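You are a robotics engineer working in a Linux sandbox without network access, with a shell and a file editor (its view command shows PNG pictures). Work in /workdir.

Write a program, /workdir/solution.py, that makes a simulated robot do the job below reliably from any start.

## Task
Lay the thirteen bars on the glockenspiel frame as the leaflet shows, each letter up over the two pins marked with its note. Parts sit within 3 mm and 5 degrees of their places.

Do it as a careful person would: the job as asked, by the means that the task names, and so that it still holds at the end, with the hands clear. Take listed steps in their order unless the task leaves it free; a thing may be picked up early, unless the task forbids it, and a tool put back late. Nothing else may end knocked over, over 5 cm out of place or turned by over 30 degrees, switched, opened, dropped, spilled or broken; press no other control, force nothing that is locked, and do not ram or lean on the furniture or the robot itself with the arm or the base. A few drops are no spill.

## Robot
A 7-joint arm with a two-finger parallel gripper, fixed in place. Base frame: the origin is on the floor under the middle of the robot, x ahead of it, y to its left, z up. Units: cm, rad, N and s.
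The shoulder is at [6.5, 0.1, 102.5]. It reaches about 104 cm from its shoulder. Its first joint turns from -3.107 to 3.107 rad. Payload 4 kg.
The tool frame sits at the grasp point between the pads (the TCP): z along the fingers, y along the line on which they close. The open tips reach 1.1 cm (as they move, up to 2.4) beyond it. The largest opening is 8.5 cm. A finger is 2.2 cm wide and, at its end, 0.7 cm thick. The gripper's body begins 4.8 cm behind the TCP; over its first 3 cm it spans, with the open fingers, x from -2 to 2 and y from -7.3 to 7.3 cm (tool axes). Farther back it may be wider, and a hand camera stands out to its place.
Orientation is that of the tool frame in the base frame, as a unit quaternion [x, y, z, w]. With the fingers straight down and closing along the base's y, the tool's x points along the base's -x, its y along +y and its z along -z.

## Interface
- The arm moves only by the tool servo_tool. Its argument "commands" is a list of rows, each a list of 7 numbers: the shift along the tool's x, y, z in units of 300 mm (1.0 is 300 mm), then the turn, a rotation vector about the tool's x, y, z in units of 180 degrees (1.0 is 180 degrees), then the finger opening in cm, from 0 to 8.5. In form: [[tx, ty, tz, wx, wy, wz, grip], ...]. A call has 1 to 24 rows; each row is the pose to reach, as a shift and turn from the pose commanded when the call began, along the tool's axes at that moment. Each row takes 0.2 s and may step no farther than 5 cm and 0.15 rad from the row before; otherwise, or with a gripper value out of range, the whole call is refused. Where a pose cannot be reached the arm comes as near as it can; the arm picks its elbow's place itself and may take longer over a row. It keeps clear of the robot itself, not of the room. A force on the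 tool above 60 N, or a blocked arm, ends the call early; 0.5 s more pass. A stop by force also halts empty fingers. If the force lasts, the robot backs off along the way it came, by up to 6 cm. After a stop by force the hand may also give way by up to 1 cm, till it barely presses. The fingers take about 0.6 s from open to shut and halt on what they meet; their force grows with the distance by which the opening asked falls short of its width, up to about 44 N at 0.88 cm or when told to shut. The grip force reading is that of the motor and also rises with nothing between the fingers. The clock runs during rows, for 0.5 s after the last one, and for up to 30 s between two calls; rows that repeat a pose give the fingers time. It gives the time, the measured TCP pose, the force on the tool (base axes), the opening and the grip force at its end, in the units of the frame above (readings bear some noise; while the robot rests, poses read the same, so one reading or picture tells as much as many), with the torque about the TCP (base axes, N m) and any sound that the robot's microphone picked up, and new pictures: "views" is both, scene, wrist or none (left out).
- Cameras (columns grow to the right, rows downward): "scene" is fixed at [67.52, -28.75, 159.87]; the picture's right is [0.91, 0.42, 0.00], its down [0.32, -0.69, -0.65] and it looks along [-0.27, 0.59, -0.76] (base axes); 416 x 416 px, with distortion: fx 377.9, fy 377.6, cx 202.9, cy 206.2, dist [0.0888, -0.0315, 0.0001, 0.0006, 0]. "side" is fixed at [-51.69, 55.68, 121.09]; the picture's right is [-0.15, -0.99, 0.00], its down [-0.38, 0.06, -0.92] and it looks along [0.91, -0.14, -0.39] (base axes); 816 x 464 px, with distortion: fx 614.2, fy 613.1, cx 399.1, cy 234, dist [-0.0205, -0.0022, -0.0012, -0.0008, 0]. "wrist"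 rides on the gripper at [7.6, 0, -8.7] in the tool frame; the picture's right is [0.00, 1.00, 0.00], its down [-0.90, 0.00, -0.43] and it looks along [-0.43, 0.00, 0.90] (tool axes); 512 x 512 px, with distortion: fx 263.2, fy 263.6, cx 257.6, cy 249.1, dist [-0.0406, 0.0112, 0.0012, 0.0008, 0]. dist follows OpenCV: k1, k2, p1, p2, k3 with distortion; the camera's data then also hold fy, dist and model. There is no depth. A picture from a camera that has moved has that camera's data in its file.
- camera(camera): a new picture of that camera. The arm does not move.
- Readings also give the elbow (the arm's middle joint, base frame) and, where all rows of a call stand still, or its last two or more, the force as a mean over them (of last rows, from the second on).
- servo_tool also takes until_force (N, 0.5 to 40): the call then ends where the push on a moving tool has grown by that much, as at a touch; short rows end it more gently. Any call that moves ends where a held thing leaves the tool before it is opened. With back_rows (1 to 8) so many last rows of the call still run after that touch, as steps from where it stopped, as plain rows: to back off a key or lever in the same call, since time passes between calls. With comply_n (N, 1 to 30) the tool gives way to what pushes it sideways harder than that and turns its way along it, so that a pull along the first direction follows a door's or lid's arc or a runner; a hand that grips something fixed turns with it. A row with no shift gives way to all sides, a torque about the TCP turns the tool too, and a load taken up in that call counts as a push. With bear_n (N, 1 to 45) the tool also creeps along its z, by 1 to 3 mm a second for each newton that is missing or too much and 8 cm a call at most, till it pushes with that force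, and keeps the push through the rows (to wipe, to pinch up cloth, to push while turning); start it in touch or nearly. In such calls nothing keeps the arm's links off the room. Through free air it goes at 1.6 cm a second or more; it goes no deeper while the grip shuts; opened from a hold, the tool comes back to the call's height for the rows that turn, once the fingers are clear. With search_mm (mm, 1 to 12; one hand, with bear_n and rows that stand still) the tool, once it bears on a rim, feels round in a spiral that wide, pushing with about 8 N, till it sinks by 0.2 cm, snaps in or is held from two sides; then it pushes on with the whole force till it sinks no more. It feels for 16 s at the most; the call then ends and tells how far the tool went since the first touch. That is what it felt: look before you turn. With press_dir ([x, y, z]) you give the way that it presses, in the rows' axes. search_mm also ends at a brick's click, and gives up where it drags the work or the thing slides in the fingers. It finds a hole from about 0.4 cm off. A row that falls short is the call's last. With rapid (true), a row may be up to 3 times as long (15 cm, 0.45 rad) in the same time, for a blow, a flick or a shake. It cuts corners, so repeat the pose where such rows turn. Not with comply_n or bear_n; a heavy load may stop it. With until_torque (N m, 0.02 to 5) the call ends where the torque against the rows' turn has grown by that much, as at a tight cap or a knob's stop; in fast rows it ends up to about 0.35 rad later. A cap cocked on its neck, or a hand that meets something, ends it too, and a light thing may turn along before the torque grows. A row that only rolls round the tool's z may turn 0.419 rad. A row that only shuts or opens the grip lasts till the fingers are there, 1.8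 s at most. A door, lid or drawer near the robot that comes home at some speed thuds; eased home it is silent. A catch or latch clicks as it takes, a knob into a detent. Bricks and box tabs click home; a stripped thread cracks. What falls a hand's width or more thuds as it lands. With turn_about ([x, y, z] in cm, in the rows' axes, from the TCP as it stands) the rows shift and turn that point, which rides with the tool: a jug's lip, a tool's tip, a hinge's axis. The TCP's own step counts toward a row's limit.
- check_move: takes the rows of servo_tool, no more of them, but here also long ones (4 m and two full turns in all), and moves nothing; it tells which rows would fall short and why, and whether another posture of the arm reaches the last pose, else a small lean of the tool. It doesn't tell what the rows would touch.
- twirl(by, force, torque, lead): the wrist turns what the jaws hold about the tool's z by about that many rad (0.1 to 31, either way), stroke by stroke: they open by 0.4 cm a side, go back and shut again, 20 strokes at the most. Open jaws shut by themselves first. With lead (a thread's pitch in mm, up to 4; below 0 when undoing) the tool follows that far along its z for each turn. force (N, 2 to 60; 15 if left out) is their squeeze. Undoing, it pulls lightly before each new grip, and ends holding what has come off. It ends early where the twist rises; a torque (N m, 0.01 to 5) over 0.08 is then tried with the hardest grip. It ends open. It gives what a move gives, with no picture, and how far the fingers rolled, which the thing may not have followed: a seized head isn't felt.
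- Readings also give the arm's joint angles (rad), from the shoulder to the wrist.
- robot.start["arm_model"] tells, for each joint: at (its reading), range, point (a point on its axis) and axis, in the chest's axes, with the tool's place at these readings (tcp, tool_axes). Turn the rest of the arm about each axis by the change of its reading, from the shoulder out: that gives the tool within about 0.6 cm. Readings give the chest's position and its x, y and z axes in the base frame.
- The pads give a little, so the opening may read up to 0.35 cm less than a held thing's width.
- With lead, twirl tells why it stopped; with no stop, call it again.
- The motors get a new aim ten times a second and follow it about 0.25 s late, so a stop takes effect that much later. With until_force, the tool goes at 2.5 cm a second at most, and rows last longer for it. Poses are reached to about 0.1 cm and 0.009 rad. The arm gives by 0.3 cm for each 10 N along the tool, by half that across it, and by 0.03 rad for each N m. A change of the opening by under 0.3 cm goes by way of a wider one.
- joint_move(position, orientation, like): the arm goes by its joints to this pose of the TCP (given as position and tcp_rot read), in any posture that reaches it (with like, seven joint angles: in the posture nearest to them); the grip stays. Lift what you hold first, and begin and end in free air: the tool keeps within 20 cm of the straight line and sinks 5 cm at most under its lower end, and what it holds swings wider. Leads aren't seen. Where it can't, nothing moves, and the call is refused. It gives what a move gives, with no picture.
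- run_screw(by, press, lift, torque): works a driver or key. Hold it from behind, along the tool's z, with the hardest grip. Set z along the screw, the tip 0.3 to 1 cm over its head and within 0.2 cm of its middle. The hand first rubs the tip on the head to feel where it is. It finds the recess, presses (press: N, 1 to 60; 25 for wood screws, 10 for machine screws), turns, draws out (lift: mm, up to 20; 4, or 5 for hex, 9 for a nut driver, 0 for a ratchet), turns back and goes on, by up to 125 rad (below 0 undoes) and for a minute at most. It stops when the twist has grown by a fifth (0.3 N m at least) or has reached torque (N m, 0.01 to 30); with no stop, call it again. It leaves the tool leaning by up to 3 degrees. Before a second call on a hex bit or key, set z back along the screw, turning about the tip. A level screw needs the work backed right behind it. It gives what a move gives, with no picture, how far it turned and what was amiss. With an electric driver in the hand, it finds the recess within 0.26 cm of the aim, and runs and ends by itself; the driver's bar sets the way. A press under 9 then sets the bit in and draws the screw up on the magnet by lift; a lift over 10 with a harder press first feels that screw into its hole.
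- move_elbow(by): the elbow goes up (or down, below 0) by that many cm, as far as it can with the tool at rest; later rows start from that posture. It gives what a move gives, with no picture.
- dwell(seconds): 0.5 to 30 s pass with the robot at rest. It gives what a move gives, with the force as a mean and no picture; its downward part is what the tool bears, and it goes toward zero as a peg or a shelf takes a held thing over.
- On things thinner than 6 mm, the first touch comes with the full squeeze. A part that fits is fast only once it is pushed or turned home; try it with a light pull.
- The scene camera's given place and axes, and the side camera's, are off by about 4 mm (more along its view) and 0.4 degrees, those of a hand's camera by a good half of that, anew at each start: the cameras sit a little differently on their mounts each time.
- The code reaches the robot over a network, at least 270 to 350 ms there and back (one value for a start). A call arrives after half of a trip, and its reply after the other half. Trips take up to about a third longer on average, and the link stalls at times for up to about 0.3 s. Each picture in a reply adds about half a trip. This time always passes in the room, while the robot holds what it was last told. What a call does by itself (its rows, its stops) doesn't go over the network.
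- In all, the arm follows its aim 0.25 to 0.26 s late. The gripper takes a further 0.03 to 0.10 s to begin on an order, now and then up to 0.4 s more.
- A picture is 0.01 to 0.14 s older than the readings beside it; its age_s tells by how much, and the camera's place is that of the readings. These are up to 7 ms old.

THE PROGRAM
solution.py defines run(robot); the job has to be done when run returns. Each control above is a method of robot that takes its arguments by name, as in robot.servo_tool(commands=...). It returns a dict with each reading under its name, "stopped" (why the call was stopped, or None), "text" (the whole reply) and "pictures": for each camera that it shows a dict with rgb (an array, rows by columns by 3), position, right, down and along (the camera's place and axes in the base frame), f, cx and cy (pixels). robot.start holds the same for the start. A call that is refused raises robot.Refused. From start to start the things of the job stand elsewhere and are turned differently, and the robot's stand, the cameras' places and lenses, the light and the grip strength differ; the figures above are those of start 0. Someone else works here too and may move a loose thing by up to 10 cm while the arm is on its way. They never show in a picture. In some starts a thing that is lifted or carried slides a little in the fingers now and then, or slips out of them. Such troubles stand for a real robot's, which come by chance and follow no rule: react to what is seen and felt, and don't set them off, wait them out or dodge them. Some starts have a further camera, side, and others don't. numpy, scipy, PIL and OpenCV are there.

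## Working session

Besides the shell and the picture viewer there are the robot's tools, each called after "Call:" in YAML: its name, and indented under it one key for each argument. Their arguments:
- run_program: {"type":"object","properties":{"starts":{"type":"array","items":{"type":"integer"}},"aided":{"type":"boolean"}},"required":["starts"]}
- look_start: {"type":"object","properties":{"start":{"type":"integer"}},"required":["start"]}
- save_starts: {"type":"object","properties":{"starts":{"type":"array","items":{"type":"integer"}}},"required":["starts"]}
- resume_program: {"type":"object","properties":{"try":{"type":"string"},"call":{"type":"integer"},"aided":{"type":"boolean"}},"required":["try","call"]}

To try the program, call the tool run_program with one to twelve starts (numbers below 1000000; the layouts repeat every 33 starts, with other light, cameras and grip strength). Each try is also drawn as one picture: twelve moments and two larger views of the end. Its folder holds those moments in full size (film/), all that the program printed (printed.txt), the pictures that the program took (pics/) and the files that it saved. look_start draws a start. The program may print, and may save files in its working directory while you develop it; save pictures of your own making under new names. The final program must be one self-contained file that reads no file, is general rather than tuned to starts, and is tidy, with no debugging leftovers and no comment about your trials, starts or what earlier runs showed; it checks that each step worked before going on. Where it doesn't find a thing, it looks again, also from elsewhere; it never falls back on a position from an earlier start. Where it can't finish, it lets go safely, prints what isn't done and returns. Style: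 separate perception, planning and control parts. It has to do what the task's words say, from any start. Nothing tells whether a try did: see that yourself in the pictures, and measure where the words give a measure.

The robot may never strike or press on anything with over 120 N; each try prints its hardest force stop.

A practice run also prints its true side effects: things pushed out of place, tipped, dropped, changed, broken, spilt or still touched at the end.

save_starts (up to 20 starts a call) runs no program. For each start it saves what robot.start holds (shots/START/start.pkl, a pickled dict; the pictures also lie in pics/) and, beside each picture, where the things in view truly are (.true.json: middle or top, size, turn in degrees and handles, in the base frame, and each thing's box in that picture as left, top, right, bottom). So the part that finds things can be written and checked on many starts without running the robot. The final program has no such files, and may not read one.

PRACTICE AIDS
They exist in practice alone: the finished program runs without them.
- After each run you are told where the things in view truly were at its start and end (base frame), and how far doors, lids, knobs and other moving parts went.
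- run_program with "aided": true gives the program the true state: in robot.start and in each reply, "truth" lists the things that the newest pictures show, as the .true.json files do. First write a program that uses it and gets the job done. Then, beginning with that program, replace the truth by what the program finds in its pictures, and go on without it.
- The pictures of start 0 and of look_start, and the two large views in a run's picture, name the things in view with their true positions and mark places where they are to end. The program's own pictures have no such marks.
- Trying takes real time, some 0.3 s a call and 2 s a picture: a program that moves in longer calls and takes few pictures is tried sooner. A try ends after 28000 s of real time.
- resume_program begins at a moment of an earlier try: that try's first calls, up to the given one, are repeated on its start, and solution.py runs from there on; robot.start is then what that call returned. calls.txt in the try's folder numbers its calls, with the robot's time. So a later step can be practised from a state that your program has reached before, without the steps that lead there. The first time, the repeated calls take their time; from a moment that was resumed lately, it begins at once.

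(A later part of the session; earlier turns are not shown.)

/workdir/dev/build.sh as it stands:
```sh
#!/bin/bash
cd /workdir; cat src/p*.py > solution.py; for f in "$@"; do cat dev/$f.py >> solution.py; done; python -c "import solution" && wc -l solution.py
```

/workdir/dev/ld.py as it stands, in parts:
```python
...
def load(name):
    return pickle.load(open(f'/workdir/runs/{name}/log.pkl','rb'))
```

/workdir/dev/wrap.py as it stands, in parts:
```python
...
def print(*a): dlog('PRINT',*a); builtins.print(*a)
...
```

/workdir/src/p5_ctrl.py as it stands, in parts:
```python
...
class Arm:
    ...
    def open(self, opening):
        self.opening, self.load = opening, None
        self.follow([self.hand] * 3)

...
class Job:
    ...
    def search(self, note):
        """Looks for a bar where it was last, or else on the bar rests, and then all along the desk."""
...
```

```bash
cd /workdir && cp solution.py dev/final_v5.py; ls runs/031_start28 runs/031_start28/pics; cat runs/031_start28/calls.txt | cut -c1-1500; echo; sed -n 1,45p runs/031_start31/calls.txt | cut -c1-260; cat dev/wrap.py
```

```text
runs/031_start28:
calls.txt
film
film.png
pics
printed.txt
solution.py

runs/031_start28/pics:
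000_scene.json
000_scene.png
000_side.json
000_side.png
000_wrist.json
000_wrist.png
003_wrist.json
003_wrist.png
1 8.0 s servo_tool
2 9.1 s servo_tool

1 9.5 s servo_tool
2 13.0 s servo_tool
3 16.0 s servo_tool
4 19.1 s servo_tool
5 22.1 s servo_tool
6 25.9 s servo_tool
7 27.8 s servo_tool
8 30.0 s servo_tool
9 37.5 s servo_tool
10 39.3 s servo_tool
11 41.5 s servo_tool
12 47.3 s servo_tool
13 48.9 s servo_tool
14 51.3 s servo_tool
15 53.1 s servo_tool
16 54.6 s servo_tool
17 58.2 s servo_tool
18 59.9 s servo_tool
19 61.9 s servo_tool
20 63.0 s servo_tool
21 64.5 s servo_tool
22 68.8 s servo_tool
23 71.1 s servo_tool
24 72.7 s servo_tool
25 74.2 s servo_tool
26 77.3 s servo_tool
27 79.5 s servo_tool
28 82.3 s servo_tool
29 85.1 s servo_tool
30 88.0 s servo_tool
31 108.3 s servo_tool
32 110.5 s servo_tool
33 113.2 s servo_tool
34 115.9 s servo_tool
35 118.2 s servo_tool
36 129.6 s servo_tool
37 131.2 s servo_tool
38 133.7 s servo_tool
39 135.5 s servo_tool
40 136.9 s servo_tool
41 140.4 s servo_tool
42 141.8 s servo_tool
43 143.7 s servo_tool
44 145.1 s servo_tool
45 146.4 s servo_tool


# ---------------- development recorder (not part of the final program) ----------------
import pickle, traceback, time, builtins
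_LOG=[]; _REC=[]; _T0=time.process_time()
def dlog(*a): _LOG.append(' '.join(str(x) for x in a))
def print(*a): dlog('PRINT',*a); builtins.print(*a)
np.set_printoptions(precision=2,suppress=True,linewidth=200)
def inject(r,k,kw): return getattr(r,k)(**kw)
class _Proxy:
    def __init__(s,r): s._r=r; s.start=r.start; s.Refused=r.Refused; _REC.append(dict(r.start,tag='start')); s.truth={}; s.see(r.start)
    def see(s,o):
        for t in o.get('truth') or []:
            if 'note bar' in t['name']:
                n=min(SCALE,key=lambda n:abs(LENGTH[n]-max(t['size']))+9*(('#' in n)!=('sharp' in t['name']))); s.truth[n]=t
            elif 'frame' in t['name']: s.truth['frame']=t
    def __getattr__(s,k):
        def f(**kw):
            o=inject(s._r,k,kw); s.see(o)
            st=[x.name for x in traceback.extract_stack() if x.name not in('f','w','call','inject','follow','move','run','_run','work','<module>','<listcomp>','travel')]
            d=dict(o); d['tag']='/'.join(st[-3:]); d['kw']=kw; d['frame']=_JOB and _JOB[0].frame and (_JOB[0].frame.at,_JOB[0].frame.axes); d['mount']=_JOB and _JOB[0].arm.mount_error
            if not o.get('pictures'): d.pop('truth',None)
            _REC.append(d)
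            if o.get('stopped'): dlog('   #%d'%(len(_REC)-1),d['tag'],'STOP',o['stopped'][:60],np.array(o['position']),o['force'],o['finger_gap'])
            return o
        return f
_JOB=[]
def _cmp(b):
    t=_JOB[0].arm.robot.truth.get(b.note); s='%s %s h%.0f up%.2f o%.2f l%.2f'%(b.note,b.pose.at,np.degrees(b.pose.heading),b.pose.axes[2,2],b.outline_score,b.letter_score)
    if t: s+=' | err %s %.0f tilt %s'%(b.pose.at-t['centre'],np.degrees(wrap(b.pose.heading-np.radians(t['yaw']+90))),t['tilt'])
    return s
def _short(x):
    if isinstance(x,Bar): return _cmp(x)
    if isinstance(x,Pose): return 'P%s %s'%(x.at,np.degrees(Rotation.from_matrix(x.axes).as_euler('ZYX')).round(1))
    if isinstance(x,Grasp): return 'G(%s op%.1f sp%.2f %s)'%(_short(x.hand),x.opening,x.spare,x.direct)
    if isinstance(x,list) and x and isinstance(x[0],Bar): return ''.join('\n        '+_cmp(b) for b in x)
    if isinstance(x,tuple): return ' '.join(_short(y) for y in x)
    if isinstance(x,(float,np.floating)): return '%.2f'%x
    return str(x)
def _trace(owner,name):
    g=globals(); f=g[name] if owner is None else getattr(owner,name,None)
    if f is None: return
    def w(*a,**k):
        try: r=f(*a,**k)
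        except Setback as e: dlog('#%d'%(len(_REC)-1),name,'FAILED',e); raise
        if name=='follow_bar' and k.get('retry') is False: return r
        dlog('#%d'%(len(_REC)-1),name,*[x for x in a if isinstance(x,str)],'->',_short(r),'t=%.0f'%_REC[-1].get('clock',0)); return r
    if owner is None: g[name]=w
    else: setattr(owner,name,w)
for _n in('search_frame','fit_frame','follow_bar','find_bars','find_bare_desk'): _trace(None,_n)
for _n in('pick','place','flip','set_down','bare_place','drag'): _trace(Job,_n)
_trace(Planner,'grasp')
TIME_LIMIT=1200
_trace(Arm,'feel')
_init=Job.__init__
def _i(s,r): _init(s,r); _JOB.append(s)
Job.__init__=_i
_run=run
def run(robot):
    del _LOG[:],_REC[:],_JOB[:]
    try: _run(_Proxy(robot))
    except Exception: dlog(traceback.format_exc()); builtins.print('CRASH')
    finally:
        dlog('cpu',time.process_time()-_T0)
        open('log.txt','w').write('\n'.join(_LOG)+'\n'); pickle.dump(_REC,open('log.pkl','wb'))
```

View /workdir/runs/031_start28/film.png

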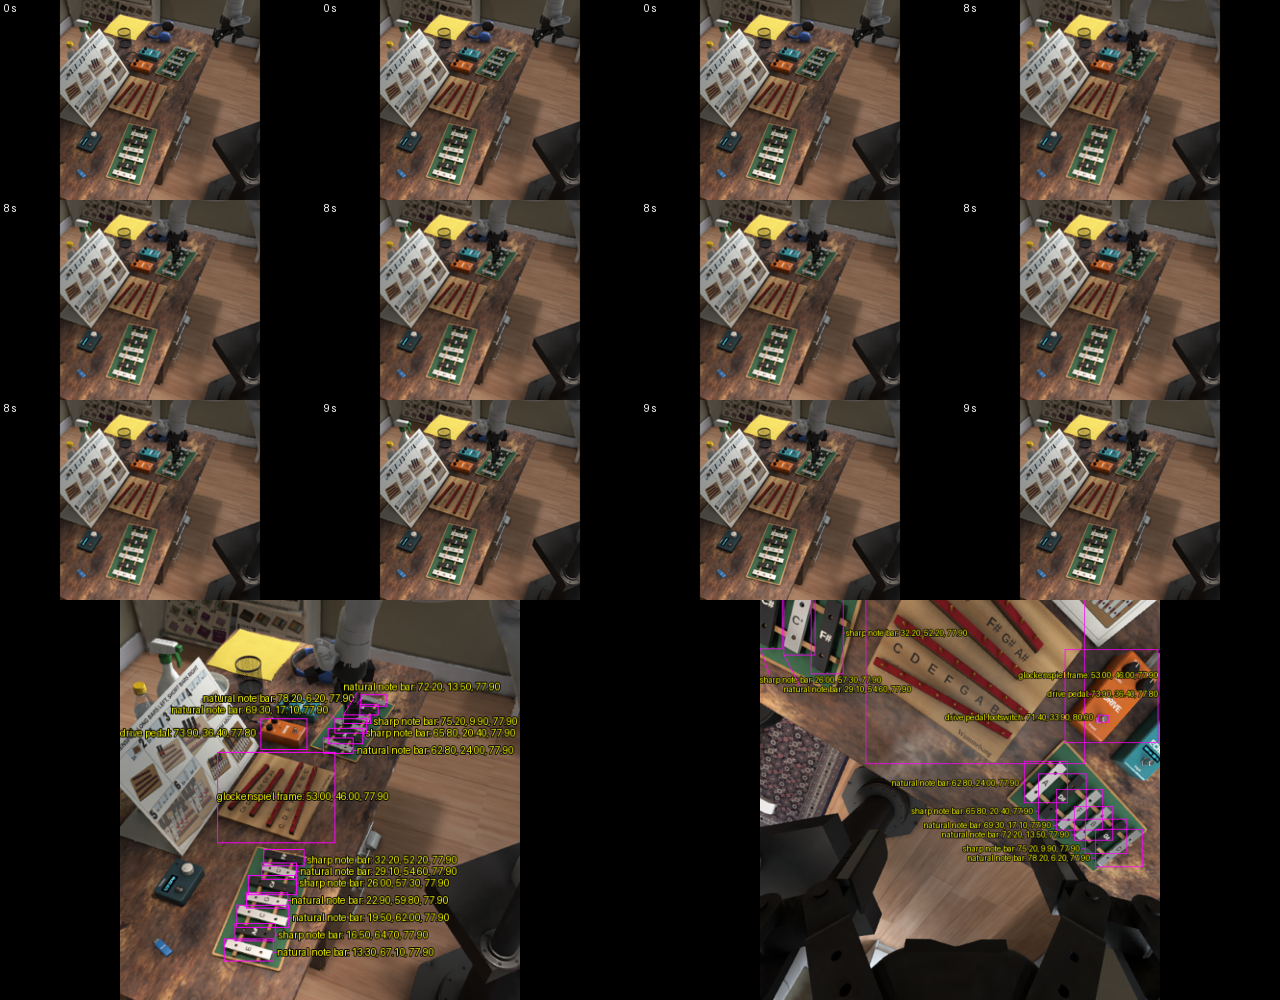

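```bash
cd /workdir && dev/build.sh wrap
```

```text
1529 solution.py
```

Call:
run_program:
  starts: [28,31]
  aided: true

```text
start 28: the program ran to its end; ended at 9 s after 2 calls; force stops 0; side effects: none; picture: runs/032_start28/film.png
truly, at the start (base frame, cm): natural note bar middle [19.5, 62.0, 77.9], turned -40.0 degrees; sharp note bar middle [26.0, 57.3, 77.9], turned -38.0 degrees; natural note bar middle [78.2, 6.2, 77.9], turned -50.0 degrees; sharp note bar middle [65.8, 20.4, 77.9], turned -48.0 degrees; natural note bar middle [13.3, 67.1, 77.9], turned -40.0 degrees; natural note bar middle [69.3, 17.1, 77.9], turned -51.0 degrees; sharp note bar middle [32.2, 52.2, 77.9], turned -37.0 degrees; natural note bar middle [22.9, 59.8, 77.9], turned -35.0 degrees; sharp note bar middle [75.2, 9.9, 77.9], turned -53.0 degrees; natural note bar middle [62.8, 24.0, 77.9], turned -51.0 degrees; sharp note bar middle [16.5, 64.7, 77.9], turned -37.0 degrees; natural note bar middle [72.2, 13.5, 77.9], turned -48.0 degrees; natural note bar middle [29.1, 54.6, 77.9], turned -40.0 degrees; bar rest middle [70.5, 15.1, 76.8], turned -51.0 degrees
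truly, at the end (base frame, cm): natural note bar middle [19.5, 62.0, 77.9], turned -40.0 degrees; sharp note bar middle [26.0, 57.3, 77.9], turned -38.0 degrees; natural note bar middle [78.2, 6.2, 77.9], turned -50.0 degrees; sharp note bar middle [65.8, 20.4, 77.9], turned -48.0 degrees; natural note bar middle [13.3, 67.1, 77.9], turned -40.0 degrees; natural note bar middle [69.3, 17.1, 77.9], turned -51.0 degrees; sharp note bar middle [32.2, 52.2, 77.9], turned -37.0 degrees; natural note bar middle [22.9, 59.8, 77.9], turned -35.0 degrees; sharp note bar middle [75.2, 9.9, 77.9], turned -53.0 degrees; natural note bar middle [62.8, 24.0, 77.9], turned -51.0 degrees; sharp note bar middle [16.5, 64.7, 77.9], turned -37.0 degrees; natural note bar middle [72.2, 13.5, 77.9], turned -48.0 degrees; natural note bar middle [29.1, 54.6, 77.9], turned -40.0 degrees; glockenspiel frame middle [53.0, 46.0, 77.9], turned -45.0 degrees; drive pedal footswitch middle [71.4, 33.9, 80.6], slid to -0.0 (shut 0.0, open 0.2); drive pedal middle [73.9, 36.4, 77.8], turned -45.0 degrees
truly, parts that move: drive pedal footswitch slides from 0 (shut) to 2 (open) mm: -0 at the start, -0 to -0 on the way, -0 at the end
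Stopped: the hand did not arrive
Not done: these bars are not on their pins: C#, D#, F#, G#, A#, C, D, E, F, G, A, B, C'

start 31: the program ran to its end; ended at 359 s after 165 calls; force stops 0; side effects: none; picture: runs/032_start31/film.png
truly, at the start (base frame, cm): natural note bar middle [26.3, 67.2, 77.9], turned -43.0 degrees; sharp note bar middle [32.6, 62.2, 77.9], turned -41.0 degrees; natural note bar middle [78.8, 11.3, 77.9], turned -52.0 degrees; sharp note bar middle [66.9, 25.9, 77.9], turned -50.0 degrees; natural note bar middle [20.4, 72.7, 77.9], turned -43.0 degrees; natural note bar middle [70.3, 22.5, 77.9], turned -53.0 degrees; sharp note bar middle [38.5, 56.7, 77.9], turned -40.0 degrees; natural note bar middle [29.6, 64.8, 77.9], turned -38.0 degrees; sharp note bar middle [76.0, 15.1, 77.9], turned -55.0 degrees; natural note bar middle [64.0, 29.6, 77.9], turned -53.0 degrees; sharp note bar middle [23.5, 70.0, 77.9], turned -40.0 degrees; natural note bar middle [73.1, 18.8, 77.9], turned -50.0 degrees; natural note bar middle [35.5, 59.3, 77.9], turned -43.0 degrees; bar rest middle [71.5, 20.5, 76.8], turned -53.0 degrees; glockenspiel frame middle [56.6, 49.5, 77.9], turned -45.0 degrees; drive pedal footswitch middle [74.9, 37.4, 80.6], slid to -0.0 (shut 0.0, open 0.2)
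truly, at the end (base frame, cm): natural note bar middle [45.1, 52.8, 78.8], turned -45.0 degrees; sharp note bar middle [54.3, 59.7, 78.8], turned -45.0 degrees; natural note bar middle [47.5, 51.0, 78.8], turned -45.0 degrees; sharp note bar middle [56.1, 57.4, 78.8], turned -45.0 degrees; natural note bar middle [49.7, 49.2, 78.8], turned -45.0 degrees; natural note bar middle [51.7, 47.1, 78.8], turned -45.0 degrees; sharp note bar middle [59.9, 53.0, 78.8], turned -45.0 degrees; natural note bar middle [54.2, 45.3, 78.8], turned -45.0 degrees; sharp note bar middle [61.6, 50.8, 78.8], turned -45.0 degrees; natural note bar middle [56.2, 43.4, 78.8], turned -45.0 degrees; sharp note bar middle [63.7, 48.7, 78.8], turned -46.0 degrees; natural note bar middle [58.5, 41.6, 78.8], turned -45.0 degrees; natural note bar middle [60.6, 39.5, 78.8], turned -45.0 degrees; glockenspiel frame middle [56.4, 49.6, 77.9], turned -45.0 degrees; drive pedal footswitch middle [74.9, 37.4, 80.6], slid to -0.0 (shut 0.0, open 0.2); drive gain knob middle [78.8, 43.7, 80.3], turned to 135.0 degrees (shut 0.0, open 270.0)
truly, parts that move: drive pedal footswitch slides from 0 (shut) to 2 (open) mm: -0 at the start, -0 to -0 on the way, -0 at the end; echo pedal footswitch slides from 0 (shut) to 2 (open) mm: -0 at the start, -0 to -0 on the way, -0 at the end; tempo dial turns from 0 (shut) to 270 (open) degrees: 67.5 at the start, 67.5 to 67.5 on the way, 67.5 at the end; metronome switch turns from -12 (shut) to 12 (open) degrees: -12 at the start, -12 to -12 on the way, -12 at the end; drive gain knob turns from 0 (shut) to 270 (open) degrees: 135 at the start, 135 to 135 on the way, 135 at the end
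All thirteen bars lie on their pins.
```

```bash
cd /workdir && cat runs/032_start28/log.txt; python - <<'P'
import pickle,numpy as np
np.set_printoptions(precision=3,suppress=True,linewidth=200)
R=pickle.load(open('runs/032_start28/log.pkl','rb'))
for r in R:
    print(r['tag'],r['position'],r['tcp_rot'],r['joint angles'],r['elbow'],r['chest position'],r.get('stopped'))
    print(r.get('text'))
    if 'kw' in r: print(np.array(r['kw']['commands'])*[30,30,30,np.pi,np.pi,np.pi,1])
print(R[0]['arm_model'])
R=pickle.load(open('runs/032_start31/log.pkl','rb'))
for i,r in enumerate(R):
    if r.get('stopped'): print(i,r['tag'],r['position'],r['joint angles'],r['stopped'])
P
grep -h "near the robot\|STOP" runs/*/log.txt | grep -v "force on the tool" | cut -c1-200 | tail -30
```

```text
#0 search_frame -> P[51.08 46.68 78.6 ] [-45.   0.   0.] 0.75 t=0
#0 search_frame -> P[53.74 45.35 78.6 ] [-45.   0.   0.] 0.19 t=0
#0 search_frame -> P[52.74 45.35 78.6 ] [-45.   0.   0.] 0.79 t=0
PRINT Stopped: the hand did not arrive
PRINT Not done: these bars are not on their pins: C#, D#, F#, G#, A#, C, D, E, F, G, A, B, C'
cpu 3.453249606
start [45.54, 3.44, 104.23] [0.001, 1.0, 0.0, 0.001] [2.288, -0.763, 1.429, 1.642, 0.754, 1.614, 2.271] [25.5, -20.93, 133.57] [0.01, 0.0, 102.48] None
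clock: 0.0
position: [45.54, 3.44, 104.23]
tcp_rot: [0.001, 1.0, 0.0, 0.001]
force: [-0.7, 0.0, 0.1]
wrist_torque: [0.0, -0.02, -0.02]
finger_gap: 8.54
gripper_force: 0.0
joint angles: [2.288, -0.763, 1.429, 1.642, 0.754, 1.614, 2.271]
elbow: [25.5, -20.93, 133.57]
chest position: [0.01, 0.0, 102.48]
chest axes: [[1.0, -0.0002, 0.0], [0.0002, 1.0, 0.0], [0.0, 0.0, 1.0]]
_run_code/find_frame/measure_frame [47.34, 30.78, 104.33] [0.764, 0.644, 0.04, -0.017] [3.056, -0.862, 1.6, 1.323, 0.89, 1.623, 0.124] [37.16, -1.48, 130.43] [0.01, 0.0, 102.48] None
clock: 7.3
position: [47.34, 30.78, 104.33]
tcp_rot: [0.764, 0.644, 0.04, -0.017]
force: [0.9, 0.1, -0.5]
wrist_torque: [-0.01, 0.01, -0.02]
finger_gap: 8.54
gripper_force: 0.0
joint angles: [3.056, -0.862, 1.6, 1.323, 0.89, 1.623, 0.124]
elbow: [37.16, -1.48, 130.43]
out of reach, approached as far as the arm can: row 15 (row 15: joint 1 at its end (1 is at the shoulder); short by 0.5 cm and 0.035 rad)
joints allow a turn about the tool's z of: [3.142, -2.967]
chest position: [0.01, 0.0, 102.48]
chest axes: [[1.0, 0.0, 0.0], [0.0, 1.0, 0.0], [0.0, 0.0, 1.0]]
[[-0.132  1.852  0.    -0.006  0.002  0.118  8.5  ]
 [-0.263  3.704  0.001 -0.012  0.005  0.235  8.5  ]
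 [-0.391  5.556  0.001 -0.017  0.007  0.353  8.5  ]
 [-0.518  7.407  0.002 -0.023  0.01   0.47   8.5  ]
 [-0.643  9.259  0.002 -0.029  0.012  0.588  8.5  ]
 [-0.767 11.111  0.003 -0.035  0.015  0.706  8.5  ]
 [-0.888 12.963  0.004 -0.04   0.017  0.823  8.5  ]
 [-1.008 14.816  0.005 -0.046  0.02   0.941  8.5  ]
 [-1.127 16.67   0.006 -0.052  0.022  1.058  8.5  ]
 [-1.244 18.525  0.007 -0.058  0.025  1.176  8.5  ]
 [-1.36  20.382  0.008 -0.063  0.027  1.294  8.5  ]
 [-1.475 22.239  0.009 -0.069  0.03   1.411  8.5  ]
 [-1.589 24.099  0.01  -0.075  0.032  1.529  8.5  ]
 [-1.702 25.96   0.011 -0.081  0.035  1.646  8.5  ]
 [-1.814 27.822  0.012 -0.087  0.037  1.764  8.5  ]
 [-1.926 29.686  0.013 -0.092  0.04   1.882  8.5  ]
 [-2.038 31.552  0.014 -0.098  0.042  1.999  8.5  ]
 [-2.15  33.42   0.015 -0.104  0.045  2.117  8.5  ]
 [-2.262 35.29   0.016 -0.11   0.047  2.234  8.5  ]
 [-2.375 37.161  0.017 -0.115  0.05   2.352  8.5  ]
 [-2.37  37.161  2.574 -0.115  0.05   2.352  8.5  ]
 [-2.365 37.161  5.132 -0.115  0.05   2.352  8.5  ]
 [-2.36  37.161  7.689 -0.115  0.05   2.352  8.5  ]
 [-2.354 37.161 10.247 -0.115  0.05   2.352  8.5  ]]
_run_code/find_frame/measure_frame [47.45, 30.86, 104.29] [0.766, 0.641, 0.04, -0.017] [3.061, -0.873, 1.588, 1.318, 0.902, 1.634, 0.113] [38.08, -1.19, 129.94] [0.01, 0.0, 102.48] None
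clock: 8.4
position: [47.45, 30.86, 104.29]
tcp_rot: [0.766, 0.641, 0.04, -0.017]
force: [0.7, 0.6, -0.1]
wrist_torque: [-0.02, -0.02, 0.0]
finger_gap: 8.54
gripper_force: 0.0
joint angles: [3.061, -0.873, 1.588, 1.318, 0.902, 1.634, 0.113]
elbow: [38.08, -1.19, 129.94]
out of reach, approached as far as the arm can: row 1 (row 1: joint 1 at its end (1 is at the shoulder); short by 1.0 cm and 0.052 rad)
joints allow a turn about the tool's z of: [3.142, -2.967]
chest position: [0.01, 0.0, 102.48]
chest axes: [[1.0, 0.0, 0.0], [0.0, 1.0, 0.0], [0.0, 0.0, 1.0]]
[[ 1.161 -0.109  0.149 -0.004 -0.001  0.072  8.5  ]
 [ 2.323 -0.219  0.297 -0.007 -0.002  0.144  8.5  ]
 [ 4.175 -0.422  0.447 -0.013  0.001  0.261  8.5  ]
 [ 6.029 -0.626  0.597 -0.019  0.003  0.379  8.5  ]
 [ 7.885 -0.83   0.747 -0.025  0.006  0.496  8.5  ]
 [ 9.742 -1.034  0.897 -0.032  0.009  0.614  8.5  ]
 [ 9.53  -1.099  3.445 -0.032  0.009  0.614  8.5  ]
 [ 9.318 -1.165  5.993 -0.032  0.009  0.614  8.5  ]
 [ 9.106 -1.23   8.541 -0.032  0.009  0.614  8.5  ]
 [ 8.893 -1.295 11.089 -0.032  0.009  0.614  8.5  ]
 [ 8.893 -1.295 11.089 -0.032  0.009  0.614  8.5  ]
 [ 8.893 -1.295 11.089 -0.032  0.009  0.614  8.5  ]]
{'at': [2.28813, -0.76201, 1.43012, 1.64288, 0.75416, 1.61408, 2.27137], 'range': [[-3.05433, 3.05433], [-2.19911, 2.19911], [-3.05433, 3.05433], [0.03491, 2.53073], [-3.05433, 3.05433], [-2.04204, 2.04204], [-3.05433, 3.05433]], 'point': [[6.0, 0.0, -12.84], [6.4, 0.35, 0.0], [16.43, -10.17, 15.22], [25.61, -20.83, 30.88], [38.69, -4.65, 32.24], [45.51, 3.45, 32.71], [45.52, 3.46, 15.97]], 'axis': [[0.0, 0.0, 1.0], [-0.7536, -0.6573, 0.0], [-0.4538, 0.5202, -0.7235], [-0.5766, 0.4477, 0.6835], [-0.645, -0.7628, -0.0445], [-0.7636, 0.6457, -0.0007], [-0.0013, -0.0005, 1.0]], 'slides': [False, False, False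, False, False, False, False], 'tcp': [45.53, 3.47, 1.76], 'tool_axes': [[-1.0, 0.0014, -0.0013], [0.0014, 1.0, 0.0005], [0.0013, 0.0005, -1.0]]}
   #171 advance/place/look_from STOP stopped in row 2: the held thing left the tool; the commande [40.76 49.98 84.8 ] [-1.6, 1.5, 0.2] 1.04
   #544 recover/let_go/set_down STOP stopped in row 16: the held thing left the tool; the command [ 6.2  65.63 81.95] [0.7, 0.3, -0.3] 0.97
   #132 advance/rearrange/flip STOP stopped in row 8: the held thing left the tool; the commande [30.77 30.86 84.9 ] [1.1, 1.0, -1.3] 1.37
   #163 advance/rearrange/flip STOP stopped in row 10: the held thing left the tool; the command [30.45 31.09 84.98] [0.8, -0.8, -0.6] 1.33
```

Call:
save_starts:
  starts: [23,24,25,26,27,28,29,30,31,32,61,64]

```text
shots/23: start.pkl, pics/000_scene.true.json, pics/000_wrist.true.json, pics/000_side.true.json
shots/24: start.pkl, pics/000_scene.true.json, pics/000_wrist.true.json, pics/000_side.true.json
shots/25: start.pkl, pics/000_scene.true.json, pics/000_wrist.true.json, pics/000_side.true.json
shots/26: start.pkl, pics/000_scene.true.json, pics/000_wrist.true.json, pics/000_side.true.json
shots/27: start.pkl, pics/000_scene.true.json, pics/000_wrist.true.json, pics/000_side.true.json
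shots/28: start.pkl, pics/000_scene.true.json, pics/000_wrist.true.json, pics/000_side.true.json
shots/29: start.pkl, pics/000_scene.true.json, pics/000_wrist.true.json, pics/000_side.true.json
shots/30: start.pkl, pics/000_scene.true.json, pics/000_wrist.true.json, pics/000_side.true.json
shots/31: start.pkl, pics/000_scene.true.json, pics/000_wrist.true.json, pics/000_side.true.json
shots/32: start.pkl, pics/000_scene.true.json, pics/000_wrist.true.json, pics/000_side.true.json
shots/61: start.pkl, pics/000_scene.true.json, pics/000_wrist.true.json, pics/000_side.true.json
shots/64: start.pkl, pics/000_scene.true.json, pics/000_wrist.true.json, pics/000_side.true.json
```

```bash
cd /workdir && python - <<'P'
import pickle,numpy as np,glob,os
np.set_printoptions(precision=2,suppress=True,linewidth=200)
rows=[]
for f in glob.glob('shots/*/start.pkl'):
    s=int(f.split('/')[1]); r=pickle.load(open(f,'rb'))
    rows.append((s%33,s,np.array(r['position']),np.array(r['joint angles']),np.array(r['elbow']),r['arm_model']['range'][0][1],np.array(r['tcp_rot']),np.array(r['chest position'])))
for r in sorted(rows,key=lambda r:r[:2]): print(*r)
P
```

```text
0 0 [  0.02  47.57 101.26] [ 1.69  0.43 -0.01  1.41  0.01  1.3   1.44] [  4.29  17.73 140.89] 3.05433 [0. 1. 0. 0.] [ -0.01   0.01 102.47]
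0 66 [  9.99  44.86 106.41] [ 1.55  0.34  0.1   1.39 -0.03  1.42  1.69] [  6.83  13.73 142.44] 3.05433 [0. 1. 0. 0.] [  0.     0.   102.47]
0 99 [ 25.27  38.4  105.99] [ 1.07  0.29 -0.04  1.47  0.01  1.38  2.03] [ 12.27  10.35 142.57] 3.05433 [0. 1. 0. 0.] [  0.01  -0.01 102.48]
1 1 [ -0.94  45.98 104.78] [ 1.65  0.38 -0.1   1.38  0.04  1.38  1.39] [  5.23  15.86 141.61] 3.05433 [0. 1. 0. 0.] [ -0.01   0.02 102.47]
1 67 [ 28.24  36.28 104.38] [ 0.99  0.29 -0.04  1.52  0.01  1.33  2.11] [ 12.69   9.95 142.64] 3.05433 [0. 1. 0. 0.] [ -0.02   0.   102.48]
1 100 [ 25.97  37.95 103.31] [ 1.08  0.3  -0.01  1.54  0.    1.3   2.05] [ 12.12  10.93 142.65] 3.05433 [0. 1. 0. 0.] [ -0.02  -0.   102.47]
2 2 [ 47.06  27.23 102.05] [ 0.41  0.48 -0.28  1.33  0.13  1.35  2.45] [ 23.88   7.21 140.04] 3.05433 [0. 1. 0. 0.] [ -0.01   0.02 102.48]
2 68 [ 41.4   20.02 101.39] [ 0.07  0.33 -0.59  1.64  0.19  1.24  2.44] [ 18.91   0.28 142.11] 3.05433 [0. 1. 0. 0.] [ -0.01  -0.   102.48]
2 101 [ 22.72  36.74 105.56] [ 1.11  0.23 -0.03  1.56  0.01  1.35  1.99] [ 11.07   8.68 143.32] 3.05433 [0. 1. 0. 0.] [ -0.01  -0.   102.48]
3 3 [ 34.01  30.92 104.92] [ 0.81  0.27 -0.02  1.53  0.01  1.34  2.3 ] [ 14.41   7.69 143.14] 3.05433 [0. 1. 0. 0.] [ -0.01   0.   102.49]
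3 69 [  9.22  45.08 102.68] [ 1.47  0.36 -0.04  1.48  0.01  1.3   1.63] [  7.88  14.67 141.99] 3.05433 [0. 1. 0. 0.] [  0.01   0.   102.48]
3 102 [ 36.78  27.64 108.6 ] [ 0.61  0.25 -0.16  1.44  0.04  1.45  2.37] [ 14.56   5.37 143.27] 3.05433 [0. 1. 0. 0.] [  0.01   0.01 102.47]
4 4 [ 22.03  37.69 107.22] [ 1.15  0.24 -0.03  1.5   0.01  1.4   1.97] [ 10.64   8.68 143.53] 3.05433 [0. 1. 0. 0.] [  0.01  -0.01 102.47]
4 70 [  4.65  45.71 105.92] [ 1.64  0.35  0.05  1.38 -0.02  1.41  1.56] [  5.79  14.56 141.78] 3.05433 [0. 1. 0. 0.] [  0.01   0.   102.48]
5 5 [ 46.72  27.74 102.38] [ 0.42  0.48 -0.28  1.33  0.13  1.36  2.44] [ 23.77   7.24 139.93] 3.05433 [0. 1. 0. 0.] [ -0.02  -0.01 102.48]
5 71 [ -3.25  37.47 106.36] [ 1.47  0.21 -0.43  1.58  0.09  1.37  1.24] [  7.23   8.73 143.75] 3.05433 [0. 1. 0. 0.] [  0.01  -0.02 102.48]
6 6 [ 41.54  19.7  104.27] [ 0.02  0.31 -0.65  1.57  0.19  1.33  2.44] [ 18.76  -0.21 142.64] 3.05433 [0. 1. 0. 0.] [  0.     0.   102.48]
6 72 [  5.68  45.62 104.77] [ 1.57  0.36 -0.    1.41  0.    1.37  1.57] [  6.19  14.77 141.96] 3.05433 [0. 1. 0. 0.] [  0.    -0.   102.48]
7 7 [ 36.72  32.73 103.07] [ 0.74  0.35 -0.1   1.47  0.04  1.31  2.29] [ 17.19   9.58 141.88] 3.05433 [0. 1. 0. 0.] [  0.01   0.01 102.5 ]
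7 73 [  3.77  42.88 105.75] [ 1.62  0.29  0.    1.48 -0.    1.38  1.52] [  5.69  12.4  142.87] 3.05433 [0. 1. 0. 0.] [  0.01   0.   102.47]
8 8 [  4.37  45.78 100.26] [ 1.58  0.39 -0.03  1.51  0.01  1.24  1.52] [  6.44  15.95 141.5 ] 3.05433 [0. 1. 0. 0.] [  0.    -0.02 102.49]
8 41 [ 45.31  30.02 103.42] [ 0.53  0.47 -0.2   1.3   0.09  1.39  2.42] [ 22.58   9.09 140.16] 3.05433 [0. 1. 0. 0.] [  0.    -0.01 102.46]
8 74 [ 25.8   38.06 104.99] [ 1.06  0.29 -0.03  1.49  0.01  1.35  2.04] [ 12.49  10.3  142.74] 3.05433 [0. 1. 0. 0.] [  0.01  -0.01 102.49]
9 9 [ 17.19  42.66 107.65] [ 1.32  0.31  0.02  1.39 -0.01  1.45  1.83] [  9.51  12.37 142.46] 3.05433 [0. 1. 0. 0.] [ -0.     0.02 102.47]
9 75 [ 15.85  34.14 109.5 ] [1.29 0.1  0.   1.59 0.   1.45 1.85] [  7.73   4.06 144.45] 3.05433 [0. 1. 0. 0.] [  0.     0.01 102.46]
10 10 [ 35.95  26.72 107.32] [ 0.59  0.23 -0.17  1.51  0.04  1.4   2.38] [ 14.08   4.88 143.48] 3.05433 [0. 1. 0. 0.] [  0.02  -0.01 102.5 ]
10 76 [ 32.87  32.17 107.77] [0.87 0.26 0.   1.45 0.   1.43 2.27] [ 13.21   7.92 143.26] 3.05433 [0. 1. 0. 0.] [ -0.01   0.01 102.48]
11 11 [ 36.53  27.89 110.42] [ 0.73  0.24 -0.01  1.4   0.    1.51  2.4 ] [ 13.76   6.19 143.55] 3.05433 [0. 1. 0. 0.] [ -0.01  -0.   102.47]
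11 44 [ 42.44  23.16 106.31] [ 0.21  0.34 -0.51  1.44  0.16  1.41  2.42] [ 19.77   2.19 142.52] 3.05433 [0. 1. 0. 0.] [  0.02  -0.   102.49]
11 77 [ 37.78  26.22 107.5 ] [ 0.48  0.26 -0.27  1.48  0.07  1.42  2.39] [ 15.56   4.54 143.32] 3.05433 [0. 1. 0. 0.] [  0.01  -0.   102.49]
12 12 [ 45.8    4.09 103.  ] [-0.66  0.45 -1.12  1.61  0.41  1.35  2.63] [ 19.38 -11.48 140.85] 3.05433 [0. 1. 0. 0.] [  0.01   0.   102.48]
12 45 [ 44.71  10.76 111.06] [-0.49  0.41 -1.17  1.39  0.38  1.58  2.5 ] [ 19.75  -8.5  141.33] 3.05433 [0. 1. 0. 0.] [ -0.01   0.   102.5 ]
12 78 [ 21.86  40.45 101.73] [ 1.2   0.33  0.01  1.56 -0.    1.26  1.95] [ 11.31  12.54 142.18] 3.05433 [0. 1. 0. 0.] [ -0.02  -0.01 102.48]
13 13 [ 33.66  31.57 109.75] [ 0.88  0.26  0.04  1.4  -0.01  1.49  2.31] [ 13.16   7.83 143.07] 3.05433 [0. 1. 0. 0.] [ -0.01  -0.   102.48]
13 46 [ 30.78  34.16 101.74] [ 0.94  0.3  -0.    1.59  0.    1.25  2.2 ] [ 13.89   9.52 142.54] 3.05433 [0. 1. 0. 0.] [  0.01   0.01 102.48]
13 79 [  7.9   47.26 102.56] [ 1.52  0.41 -0.02  1.4   0.01  1.33  1.61] [  7.68  16.65 141.13] 3.05433 [0. 1. 0. 0.] [  0.01   0.   102.48]
14 14 [ 40.96  20.9  108.82] [ 0.11  0.28 -0.58  1.45  0.15  1.46  2.46] [ 17.24   0.58 142.98] 3.05433 [0. 1. 0. 0.] [ -0.01  -0.   102.48]
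14 47 [ 13.46  41.97 105.18] [ 1.36  0.29 -0.05  1.5   0.01  1.36  1.74] [  8.94  11.49 142.8 ] 3.05433 [0. 1. 0. 0.] [ -0.    -0.01 102.48]
14 80 [ 36.12  28.52 110.91] [ 0.81  0.24  0.07  1.38 -0.02  1.52  2.4 ] [ 13.61   6.71 143.46] 3.05433 [0. 1. 0. 0.] [  0.01  -0.02 102.47]
15 15 [ 33.63  31.37 100.29] [ 0.83  0.3  -0.02  1.64  0.01  1.2   2.29] [ 14.73   8.6  142.72] 3.05433 [0. 1. 0. 0.] [ -0.01   0.01 102.48]
15 48 [  1.61  37.59 108.17] [ 1.66  0.16 -0.03  1.56  0.01  1.42  1.45] [  6.15   7.03 143.73] 3.05433 [0. 1. 0. 0.] [ -0.01  -0.01 102.48]
15 81 [ 45.52   6.48 110.2 ] [-0.58  0.38 -1.09  1.42  0.34  1.54  2.65] [ 18.03  -8.94 141.86] 3.05433 [0. 1. 0. 0.] [  0.    -0.02 102.46]
16 16 [ 45.31  29.99 106.3 ] [ 0.58  0.45 -0.12  1.22  0.05  1.47  2.45] [ 21.78   9.39 140.55] 3.05433 [0. 1. 0. 0.] [  0.    -0.   102.48]
16 49 [  0.09  45.99 102.24] [ 1.64  0.39 -0.08  1.44  0.03  1.31  1.42] [  5.36  16.15 141.56] 3.05433 [ 0.  1.  0. -0.] [ -0.02  -0.01 102.47]
16 82 [  7.95  44.96 106.08] [ 1.54  0.34  0.02  1.4  -0.01  1.41  1.62] [  7.07  13.91 142.35] 3.05433 [0. 1. 0. 0.] [ -0.    -0.02 102.5 ]
17 17 [ 47.36  26.33 102.22] [ 0.36  0.48 -0.33  1.34  0.15  1.35  2.45] [ 24.23   6.04 140.01] 3.05433 [0. 1. 0. 0.] [  0.    -0.   102.49]
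17 50 [ 38.57  25.   110.97] [ 0.58  0.24 -0.09  1.38  0.02  1.52  2.47] [ 14.2    4.91 143.46] 3.05433 [0. 1. 0. 0.] [  0.     0.02 102.5 ]
17 83 [ 32.67  28.31 104.87] [ 0.73  0.21 -0.1   1.62  0.02  1.32  2.31] [ 12.83   5.59 143.86] 3.05433 [0. 1. 0. 0.] [  0.01   0.   102.48]
18 18 [ 20.98  44.44 101.92] [ 1.24  0.41 -0.01  1.43  0.    1.3   1.9 ] [ 12.11  15.68 140.85] 3.05433 [0. 1. 0. 0.] [  0.     0.01 102.46]
18 51 [  4.47  37.37 110.7 ] [ 1.59  0.14 -0.02  1.5   0.    1.49  1.53] [  6.33   6.19 143.98] 3.05433 [0. 1. 0. 0.] [ -0.03   0.01 102.47]
18 84 [ 39.68  18.45 110.72] [-0.04  0.23 -0.69  1.46  0.14  1.51  2.49] [ 15.37  -1.22 143.41] 3.05433 [0. 1. 0. 0.] [  0.02  -0.   102.48]
19 19 [ -3.39  37.47 109.1 ] [ 1.49  0.2  -0.41  1.5   0.08  1.45  1.24] [  7.33   8.21 143.86] 3.05433 [0. 1. 0. 0.] [  0.01   0.01 102.47]
19 52 [ -3.26  42.54 108.62] [ 1.6   0.31 -0.26  1.37  0.08  1.47  1.28] [  6.43  12.91 142.55] 3.05433 [0. 1. 0. 0.] [ -0.     0.02 102.47]
19 85 [ -0.14  45.97 102.13] [ 1.66  0.39 -0.06  1.45  0.02  1.3   1.42] [  4.94  15.82 141.32] 3.05433 [0. 1. 0. 0.] [  0.01  -0.02 102.48]
20 20 [ 20.7   31.45 110.12] [ 1.12  0.08 -0.01  1.6   0.    1.46  2.01] [  8.3    2.93 144.26] 3.05433 [0. 1. 0. 0.] [  0.01   0.   102.47]
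20 53 [ -5.3   37.26 106.61] [ 1.36  0.25 -0.65  1.56  0.15  1.38  1.12] [  8.87   9.73 143.57] 3.05433 [ 0.  1.  0. -0.] [ -0.01   0.01 102.48]
20 86 [ -3.24  45.87 104.05] [ 1.63  0.4  -0.21  1.38  0.08  1.37  1.3 ] [  5.78  16.07 141.34] 3.05433 [0. 1. 0. 0.] [ -0.01  -0.01 102.48]
21 21 [ 44.9   12.73 106.77] [-0.39  0.41 -1.05  1.49  0.36  1.45  2.48] [ 20.67  -6.95 141.33] 3.05433 [0. 1. 0. 0.] [ -0.01  -0.   102.5 ]
21 54 [ 17.38  46.2  103.51] [ 1.33  0.41  0.01  1.37 -0.01  1.36  1.82] [ 10.53  16.12 141.01] 3.05433 [0. 1. 0. 0.] [  0.02  -0.   102.49]
21 87 [ 45.31   7.84 106.21] [-0.57  0.42 -1.14  1.53  0.39  1.44  2.56] [ 19.78  -9.72 141.18] 3.05433 [0. 1. 0. 0.] [  0.01   0.   102.47]
22 22 [ 10.49  36.14 110.64] [ 1.42  0.12 -0.03  1.53  0.    1.49  1.69] [  7.43   5.11 144.19] 3.05433 [0. 1. 0. 0.] [  0.    -0.01 102.48]
22 55 [ 12.68  44.18 103.86] [ 1.42  0.34 -0.    1.46  0.    1.33  1.72] [  8.63  13.87 141.73] 3.05433 [0. 1. 0. 0.] [ -0.01  -0.01 102.47]
22 88 [  4.48  42.74 106.34] [ 1.6   0.28 -0.    1.46  0.    1.39  1.54] [  6.42  11.87 142.53] 3.05433 [0. 1. 0. 0.] [ -0.01  -0.01 102.49]
23 23 [ -6.56  45.51 101.52] [ 1.64  0.43 -0.3   1.42  0.13  1.3   1.19] [  5.12  17.63 140.53] 3.05433 [0. 1. 0. 0.] [  0.01   0.01 102.48]
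24 24 [ 43.43  32.67 105.73] [ 0.69  0.46 -0.04  1.23  0.02  1.46  2.41] [ 20.58  11.22 140.6 ] 3.05433 [0. 1. 0. 0.] [ -0.01  -0.   102.49]
25 25 [ -0.07  37.63 106.02] [ 1.71  0.18 -0.02  1.61  0.    1.35  1.41] [  5.22   7.66 143.72] 3.05433 [0. 1. 0. 0.] [ -0.02   0.01 102.47]
26 26 [ 28.18  37.76 108.37] [ 1.04  0.3   0.    1.38 -0.    1.46  2.1 ] [ 12.74  10.71 142.6 ] 3.05433 [0. 1. 0. 0.] [ -0.02  -0.   102.48]
27 27 [ 46.96  27.35 101.16] [ 0.42  0.48 -0.27  1.36  0.13  1.32  2.45] [ 24.06   7.43 139.74] 3.05433 [0. 1. 0. 0.] [  0.01  -0.   102.47]
28 28 [ 45.54   3.44 104.23] [ 2.29 -0.76  1.43  1.64  0.75  1.61  2.27] [ 25.5  -20.93 133.57] 3.05433 [0. 1. 0. 0.] [  0.01   0.   102.48]
28 61 [  8.04  36.76 108.02] [ 1.5   0.14 -0.01  1.6   0.    1.41  1.63] [  6.74   5.76 144.08] 3.05433 [0. 1. 0. 0.] [ -0.01  -0.02 102.49]
29 29 [ 13.02  35.29 109.31] [ 1.37  0.12 -0.01  1.58  0.    1.44  1.77] [  7.25   4.38 144.05] 3.05433 [0. 1. 0. 0.] [ -0.    0.  102.5]
30 30 [ 45.4    7.28 104.31] [-0.58  0.43 -1.12  1.58  0.4   1.38  2.56] [ 19.78 -10.02 141.03] 3.05433 [0. 1. 0. 0.] [  0.01   0.01 102.49]
31 31 [ 47.69  26.05 102.91] [ 0.38  0.47 -0.28  1.32  0.13  1.37  2.48] [ 23.76   6.51 140.01] 3.05433 [0. 1. 0. 0.] [  0.01  -0.01 102.48]
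31 64 [ 28.98  35.7  102.02] [ 0.99  0.3  -0.01  1.58  0.    1.26  2.15] [ 13.29  10.26 142.74] 3.05433 [0. 1. 0. 0.] [ -0.    -0.   102.48]
32 32 [ 24.82  38.71 106.57] [ 1.08  0.29 -0.05  1.45  0.01  1.4   2.01] [ 12.48  10.22 142.78] 3.05433 [0. 1. 0. 0.] [ -0.01   0.   102.49]
```

```bash
cd /workdir && cat > dev/joints.py <<'P'
import pickle,numpy as np,glob,os,sys,re
np.set_printoptions(precision=2,suppress=True,linewidth=200)
known=('clock','position','tcp_rot','force','wrist_torque','finger_gap','gripper_force','joint angles','elbow','chest','joints allow')
for pat in sys.argv[1:]:
  for f in sorted(glob.glob(f'runs/{pat}/log.pkl')):
    R=pickle.load(open(f,'rb'))
    Q=np.array([r['joint angles'] for r in R if 'joint angles' in r]); E=np.array([r['elbow'] for r in R if 'elbow' in r])
    print(f.split('/')[1],len(R),Q.min(0),Q.max(0),'elbow z',E[:,2].min())
    for i,r in enumerate(R):
        for l in r.get('text','').split('\n'):
            if re.search('out of reach|near the robot|blocked|short by',l): print('     ',i,r['tag'],np.array(r['position']),np.array(r['joint angles']),l[:220])
P
python dev/joints.py '02[0-9]_*' '03*' 2>&1 | cut -c1-330 | head -70
cat > solution.py <<'P'
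def run(robot):
    print(robot.start["text"])
P
```

```text
030_start1001 166 [ 0.3   0.35  0.01  0.47 -0.74  0.39 -0.72] [ 1.76  1.24  0.8   1.76 -0.    1.53  2.14] elbow z 115.59
030_start2016 171 [ 0.22  0.3  -0.01  0.43 -0.72  0.28 -0.71] [1.81 1.24 0.83 1.94 0.   1.53 2.06] elbow z 115.87
030_start3011 163 [-0.27  0.26 -0.    0.72 -0.66  0.27 -0.92] [1.71 1.13 0.83 2.17 0.18 1.35 2.15] elbow z 120.42
030_start4007 166 [ 0.1   0.26 -0.07  0.53 -0.68  0.2  -0.92] [1.82 1.2  0.78 2.07 0.09 1.42 2.3 ] elbow z 117.85
030_start5000 167 [-0.2   0.33 -0.02  0.86 -0.69  0.25 -0.9 ] [1.74 1.07 0.86 2.17 0.15 1.32 1.77] elbow z 122.47
030_start56 183 [ 0.1   0.33 -0.3   0.74 -0.68  0.13 -1.  ] [1.8  1.12 0.75 2.23 0.18 1.36 1.36] elbow z 121.14
030_start6021 162 [ 0.2   0.27  0.07  0.47 -0.72  0.39 -0.64] [ 1.66  1.24  0.8   1.78 -0.02  1.53  2.26] elbow z 115.5
030_start7013 165 [-0.01  0.34 -0.17  0.87 -0.74  0.26 -0.99] [1.75 1.07 0.92 2.16 0.16 1.4  1.57] elbow z 122.86
032_start28 3 [ 2.29 -0.87  1.43  1.32  0.75  1.61  0.11] [ 3.06 -0.76  1.6   1.64  0.9   1.63  2.27] elbow z 129.94
      1 _run_code/find_frame/measure_frame [ 47.34  30.78 104.33] [ 3.06 -0.86  1.6   1.32  0.89  1.62  0.12] out of reach, approached as far as the arm can: row 15 (row 15: joint 1 at its end (1 is at the shoulder); short by 0.5 cm and 0.035 rad)
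      2 _run_code/find_frame/measure_frame [ 47.45  30.86 104.29] [ 3.06 -0.87  1.59  1.32  0.9   1.63  0.11] out of reach, approached as far as the arm can: row 1 (row 1: joint 1 at its end (1 is at the shoulder); short by 1.0 cm and 0.052 rad)
032_start31 166 [ 0.13  0.47 -0.28  0.02 -0.64  0.33 -0.71] [1.59 1.42 0.68 1.78 0.13 1.66 2.48] elbow z 108.27
      54 lay_bars/advance/place [61.57 50.27 82.34] [ 0.75  1.4   0.56  0.04 -0.55  1.64  0.05] out of reach, approached as far as the arm can: row 1 (row 1: joint 4 at its end (1 is at the shoulder); short by 0.4 cm and 0.017 rad)
      57 advance/place/rise [61.51 50.27 81.88] [ 0.74  1.41  0.6   0.02 -0.59  1.64  0.04] out of reach, approached as far as the arm can: row 1 (row 1: joint 4 at its end (1 is at the shoulder); short by 0.8 cm and 0.0 rad)
      59 advance/check_seats/look_from [61.27 50.21 83.92] [ 0.75  1.38  0.63  0.04 -0.62  1.66  0.05] out of reach, approached as far as the arm can: row 1 (row 1: joint 4 at its end (1 is at the shoulder); short by 1.0 cm and 0.0 rad)
```

Call:
resume_program:
  try: "031_start31"
  call: 17

```text
start 31: the program ran to its end; ended at 59 s after 0 calls; force stops 0; side effects: bar is still touched; picture: runs/034_start31/film.png
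truly, at the start (base frame, cm): natural note bar middle [26.3, 67.2, 77.9], turned -43.0 degrees; sharp note bar middle [32.6, 62.2, 77.9], turned -41.0 degrees; natural note bar middle [78.8, 11.3, 77.9], turned -52.0 degrees; sharp note bar middle [66.9, 25.9, 77.9], turned -50.0 degrees; natural note bar middle [20.4, 72.7, 77.9], turned -43.0 degrees; natural note bar middle [70.3, 22.5, 77.9], turned -53.0 degrees; sharp note bar middle [38.5, 56.7, 77.9], turned -40.0 degrees; natural note bar middle [29.6, 64.8, 77.9], turned -38.0 degrees; sharp note bar middle [76.0, 15.1, 77.9], turned -55.0 degrees; natural note bar middle [64.0, 29.6, 77.9], turned -53.0 degrees; sharp note bar middle [23.5, 70.0, 77.9], turned -40.0 degrees; natural note bar middle [73.1, 18.8, 77.9], turned -50.0 degrees; natural note bar middle [35.5, 59.3, 77.9], turned -43.0 degrees; bar rest middle [71.5, 20.5, 76.8], turned -53.0 degrees; glockenspiel frame middle [56.6, 49.5, 77.9], turned -45.0 degrees; drive pedal footswitch middle [74.9, 37.4, 80.6], slid to -0.0 (shut 0.0, open 0.2)
truly, at the end (base frame, cm): natural note bar middle [26.3, 67.2, 77.9], turned -43.0 degrees; sharp note bar middle [54.2, 59.9, 80.7], turned -45.0 degrees; natural note bar middle [78.8, 11.3, 77.9], turned -52.0 degrees; sharp note bar middle [66.9, 25.9, 77.9], turned -50.0 degrees; natural note bar middle [20.4, 72.7, 77.9], turned -43.0 degrees; natural note bar middle [70.3, 22.5, 77.9], turned -53.0 degrees; sharp note bar middle [38.5, 56.7, 77.9], turned -40.0 degrees; natural note bar middle [29.5, 64.8, 77.9], turned -39.0 degrees; sharp note bar middle [76.0, 15.1, 77.9], turned -55.0 degrees; natural note bar middle [64.0, 29.6, 77.9], turned -53.0 degrees; sharp note bar middle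 [23.5, 70.0, 77.9], turned -40.0 degrees; natural note bar middle [73.1, 18.8, 77.9], turned -50.0 degrees; natural note bar middle [35.5, 59.3, 77.9], turned -43.0 degrees; glockenspiel frame middle [56.6, 49.5, 77.9], turned -45.0 degrees; glockenspiel leaflet middle [68.2, 69.6, 89.3], turned -45.0 degrees; tempo dial middle [40.3, 77.4, 79.5], turned to 67.5 degrees (shut 0.0, open 270.0)
truly, parts that move: drive pedal footswitch slides from 0 (shut) to 2 (open) mm: -0 at the start, -0 to -0 on the way, -0 at the end; echo pedal footswitch slides from 0 (shut) to 2 (open) mm: -0 at the start, -0 to -0 on the way, -0 at the end; tempo dial turns from 0 (shut) to 270 (open) degrees: 67.5 at the start, 67.5 to 67.5 on the way, 67.5 at the end; metronome switch turns from -12 (shut) to 12 (open) degrees: -12 at the start, -12 to -12 on the way, -12 at the end
clock: 58.2
position: [53.81, 59.47, 82.86]
tcp_rot: [0.919, 0.379, 0.096, -0.041]
force: [1.2, -0.8, 0.5]
wrist_torque: [0.0, -0.02, 0.03]
finger_gap: 2.0
gripper_force: 29.9
joint angles: [0.993, 1.187, 0.386, 0.567, -0.36, 1.215, -0.007]
elbow: [27.84, 32.52, 117.81]
joints allow a turn about the tool's z of: [3.142, -3.316]
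chest position: [0.01, -0.01, 102.48]
chest axes: [[1.0, 0.0, 0.0], [0.0, 1.0, 0.0], [0.0, 0.0, 1.0]]
```

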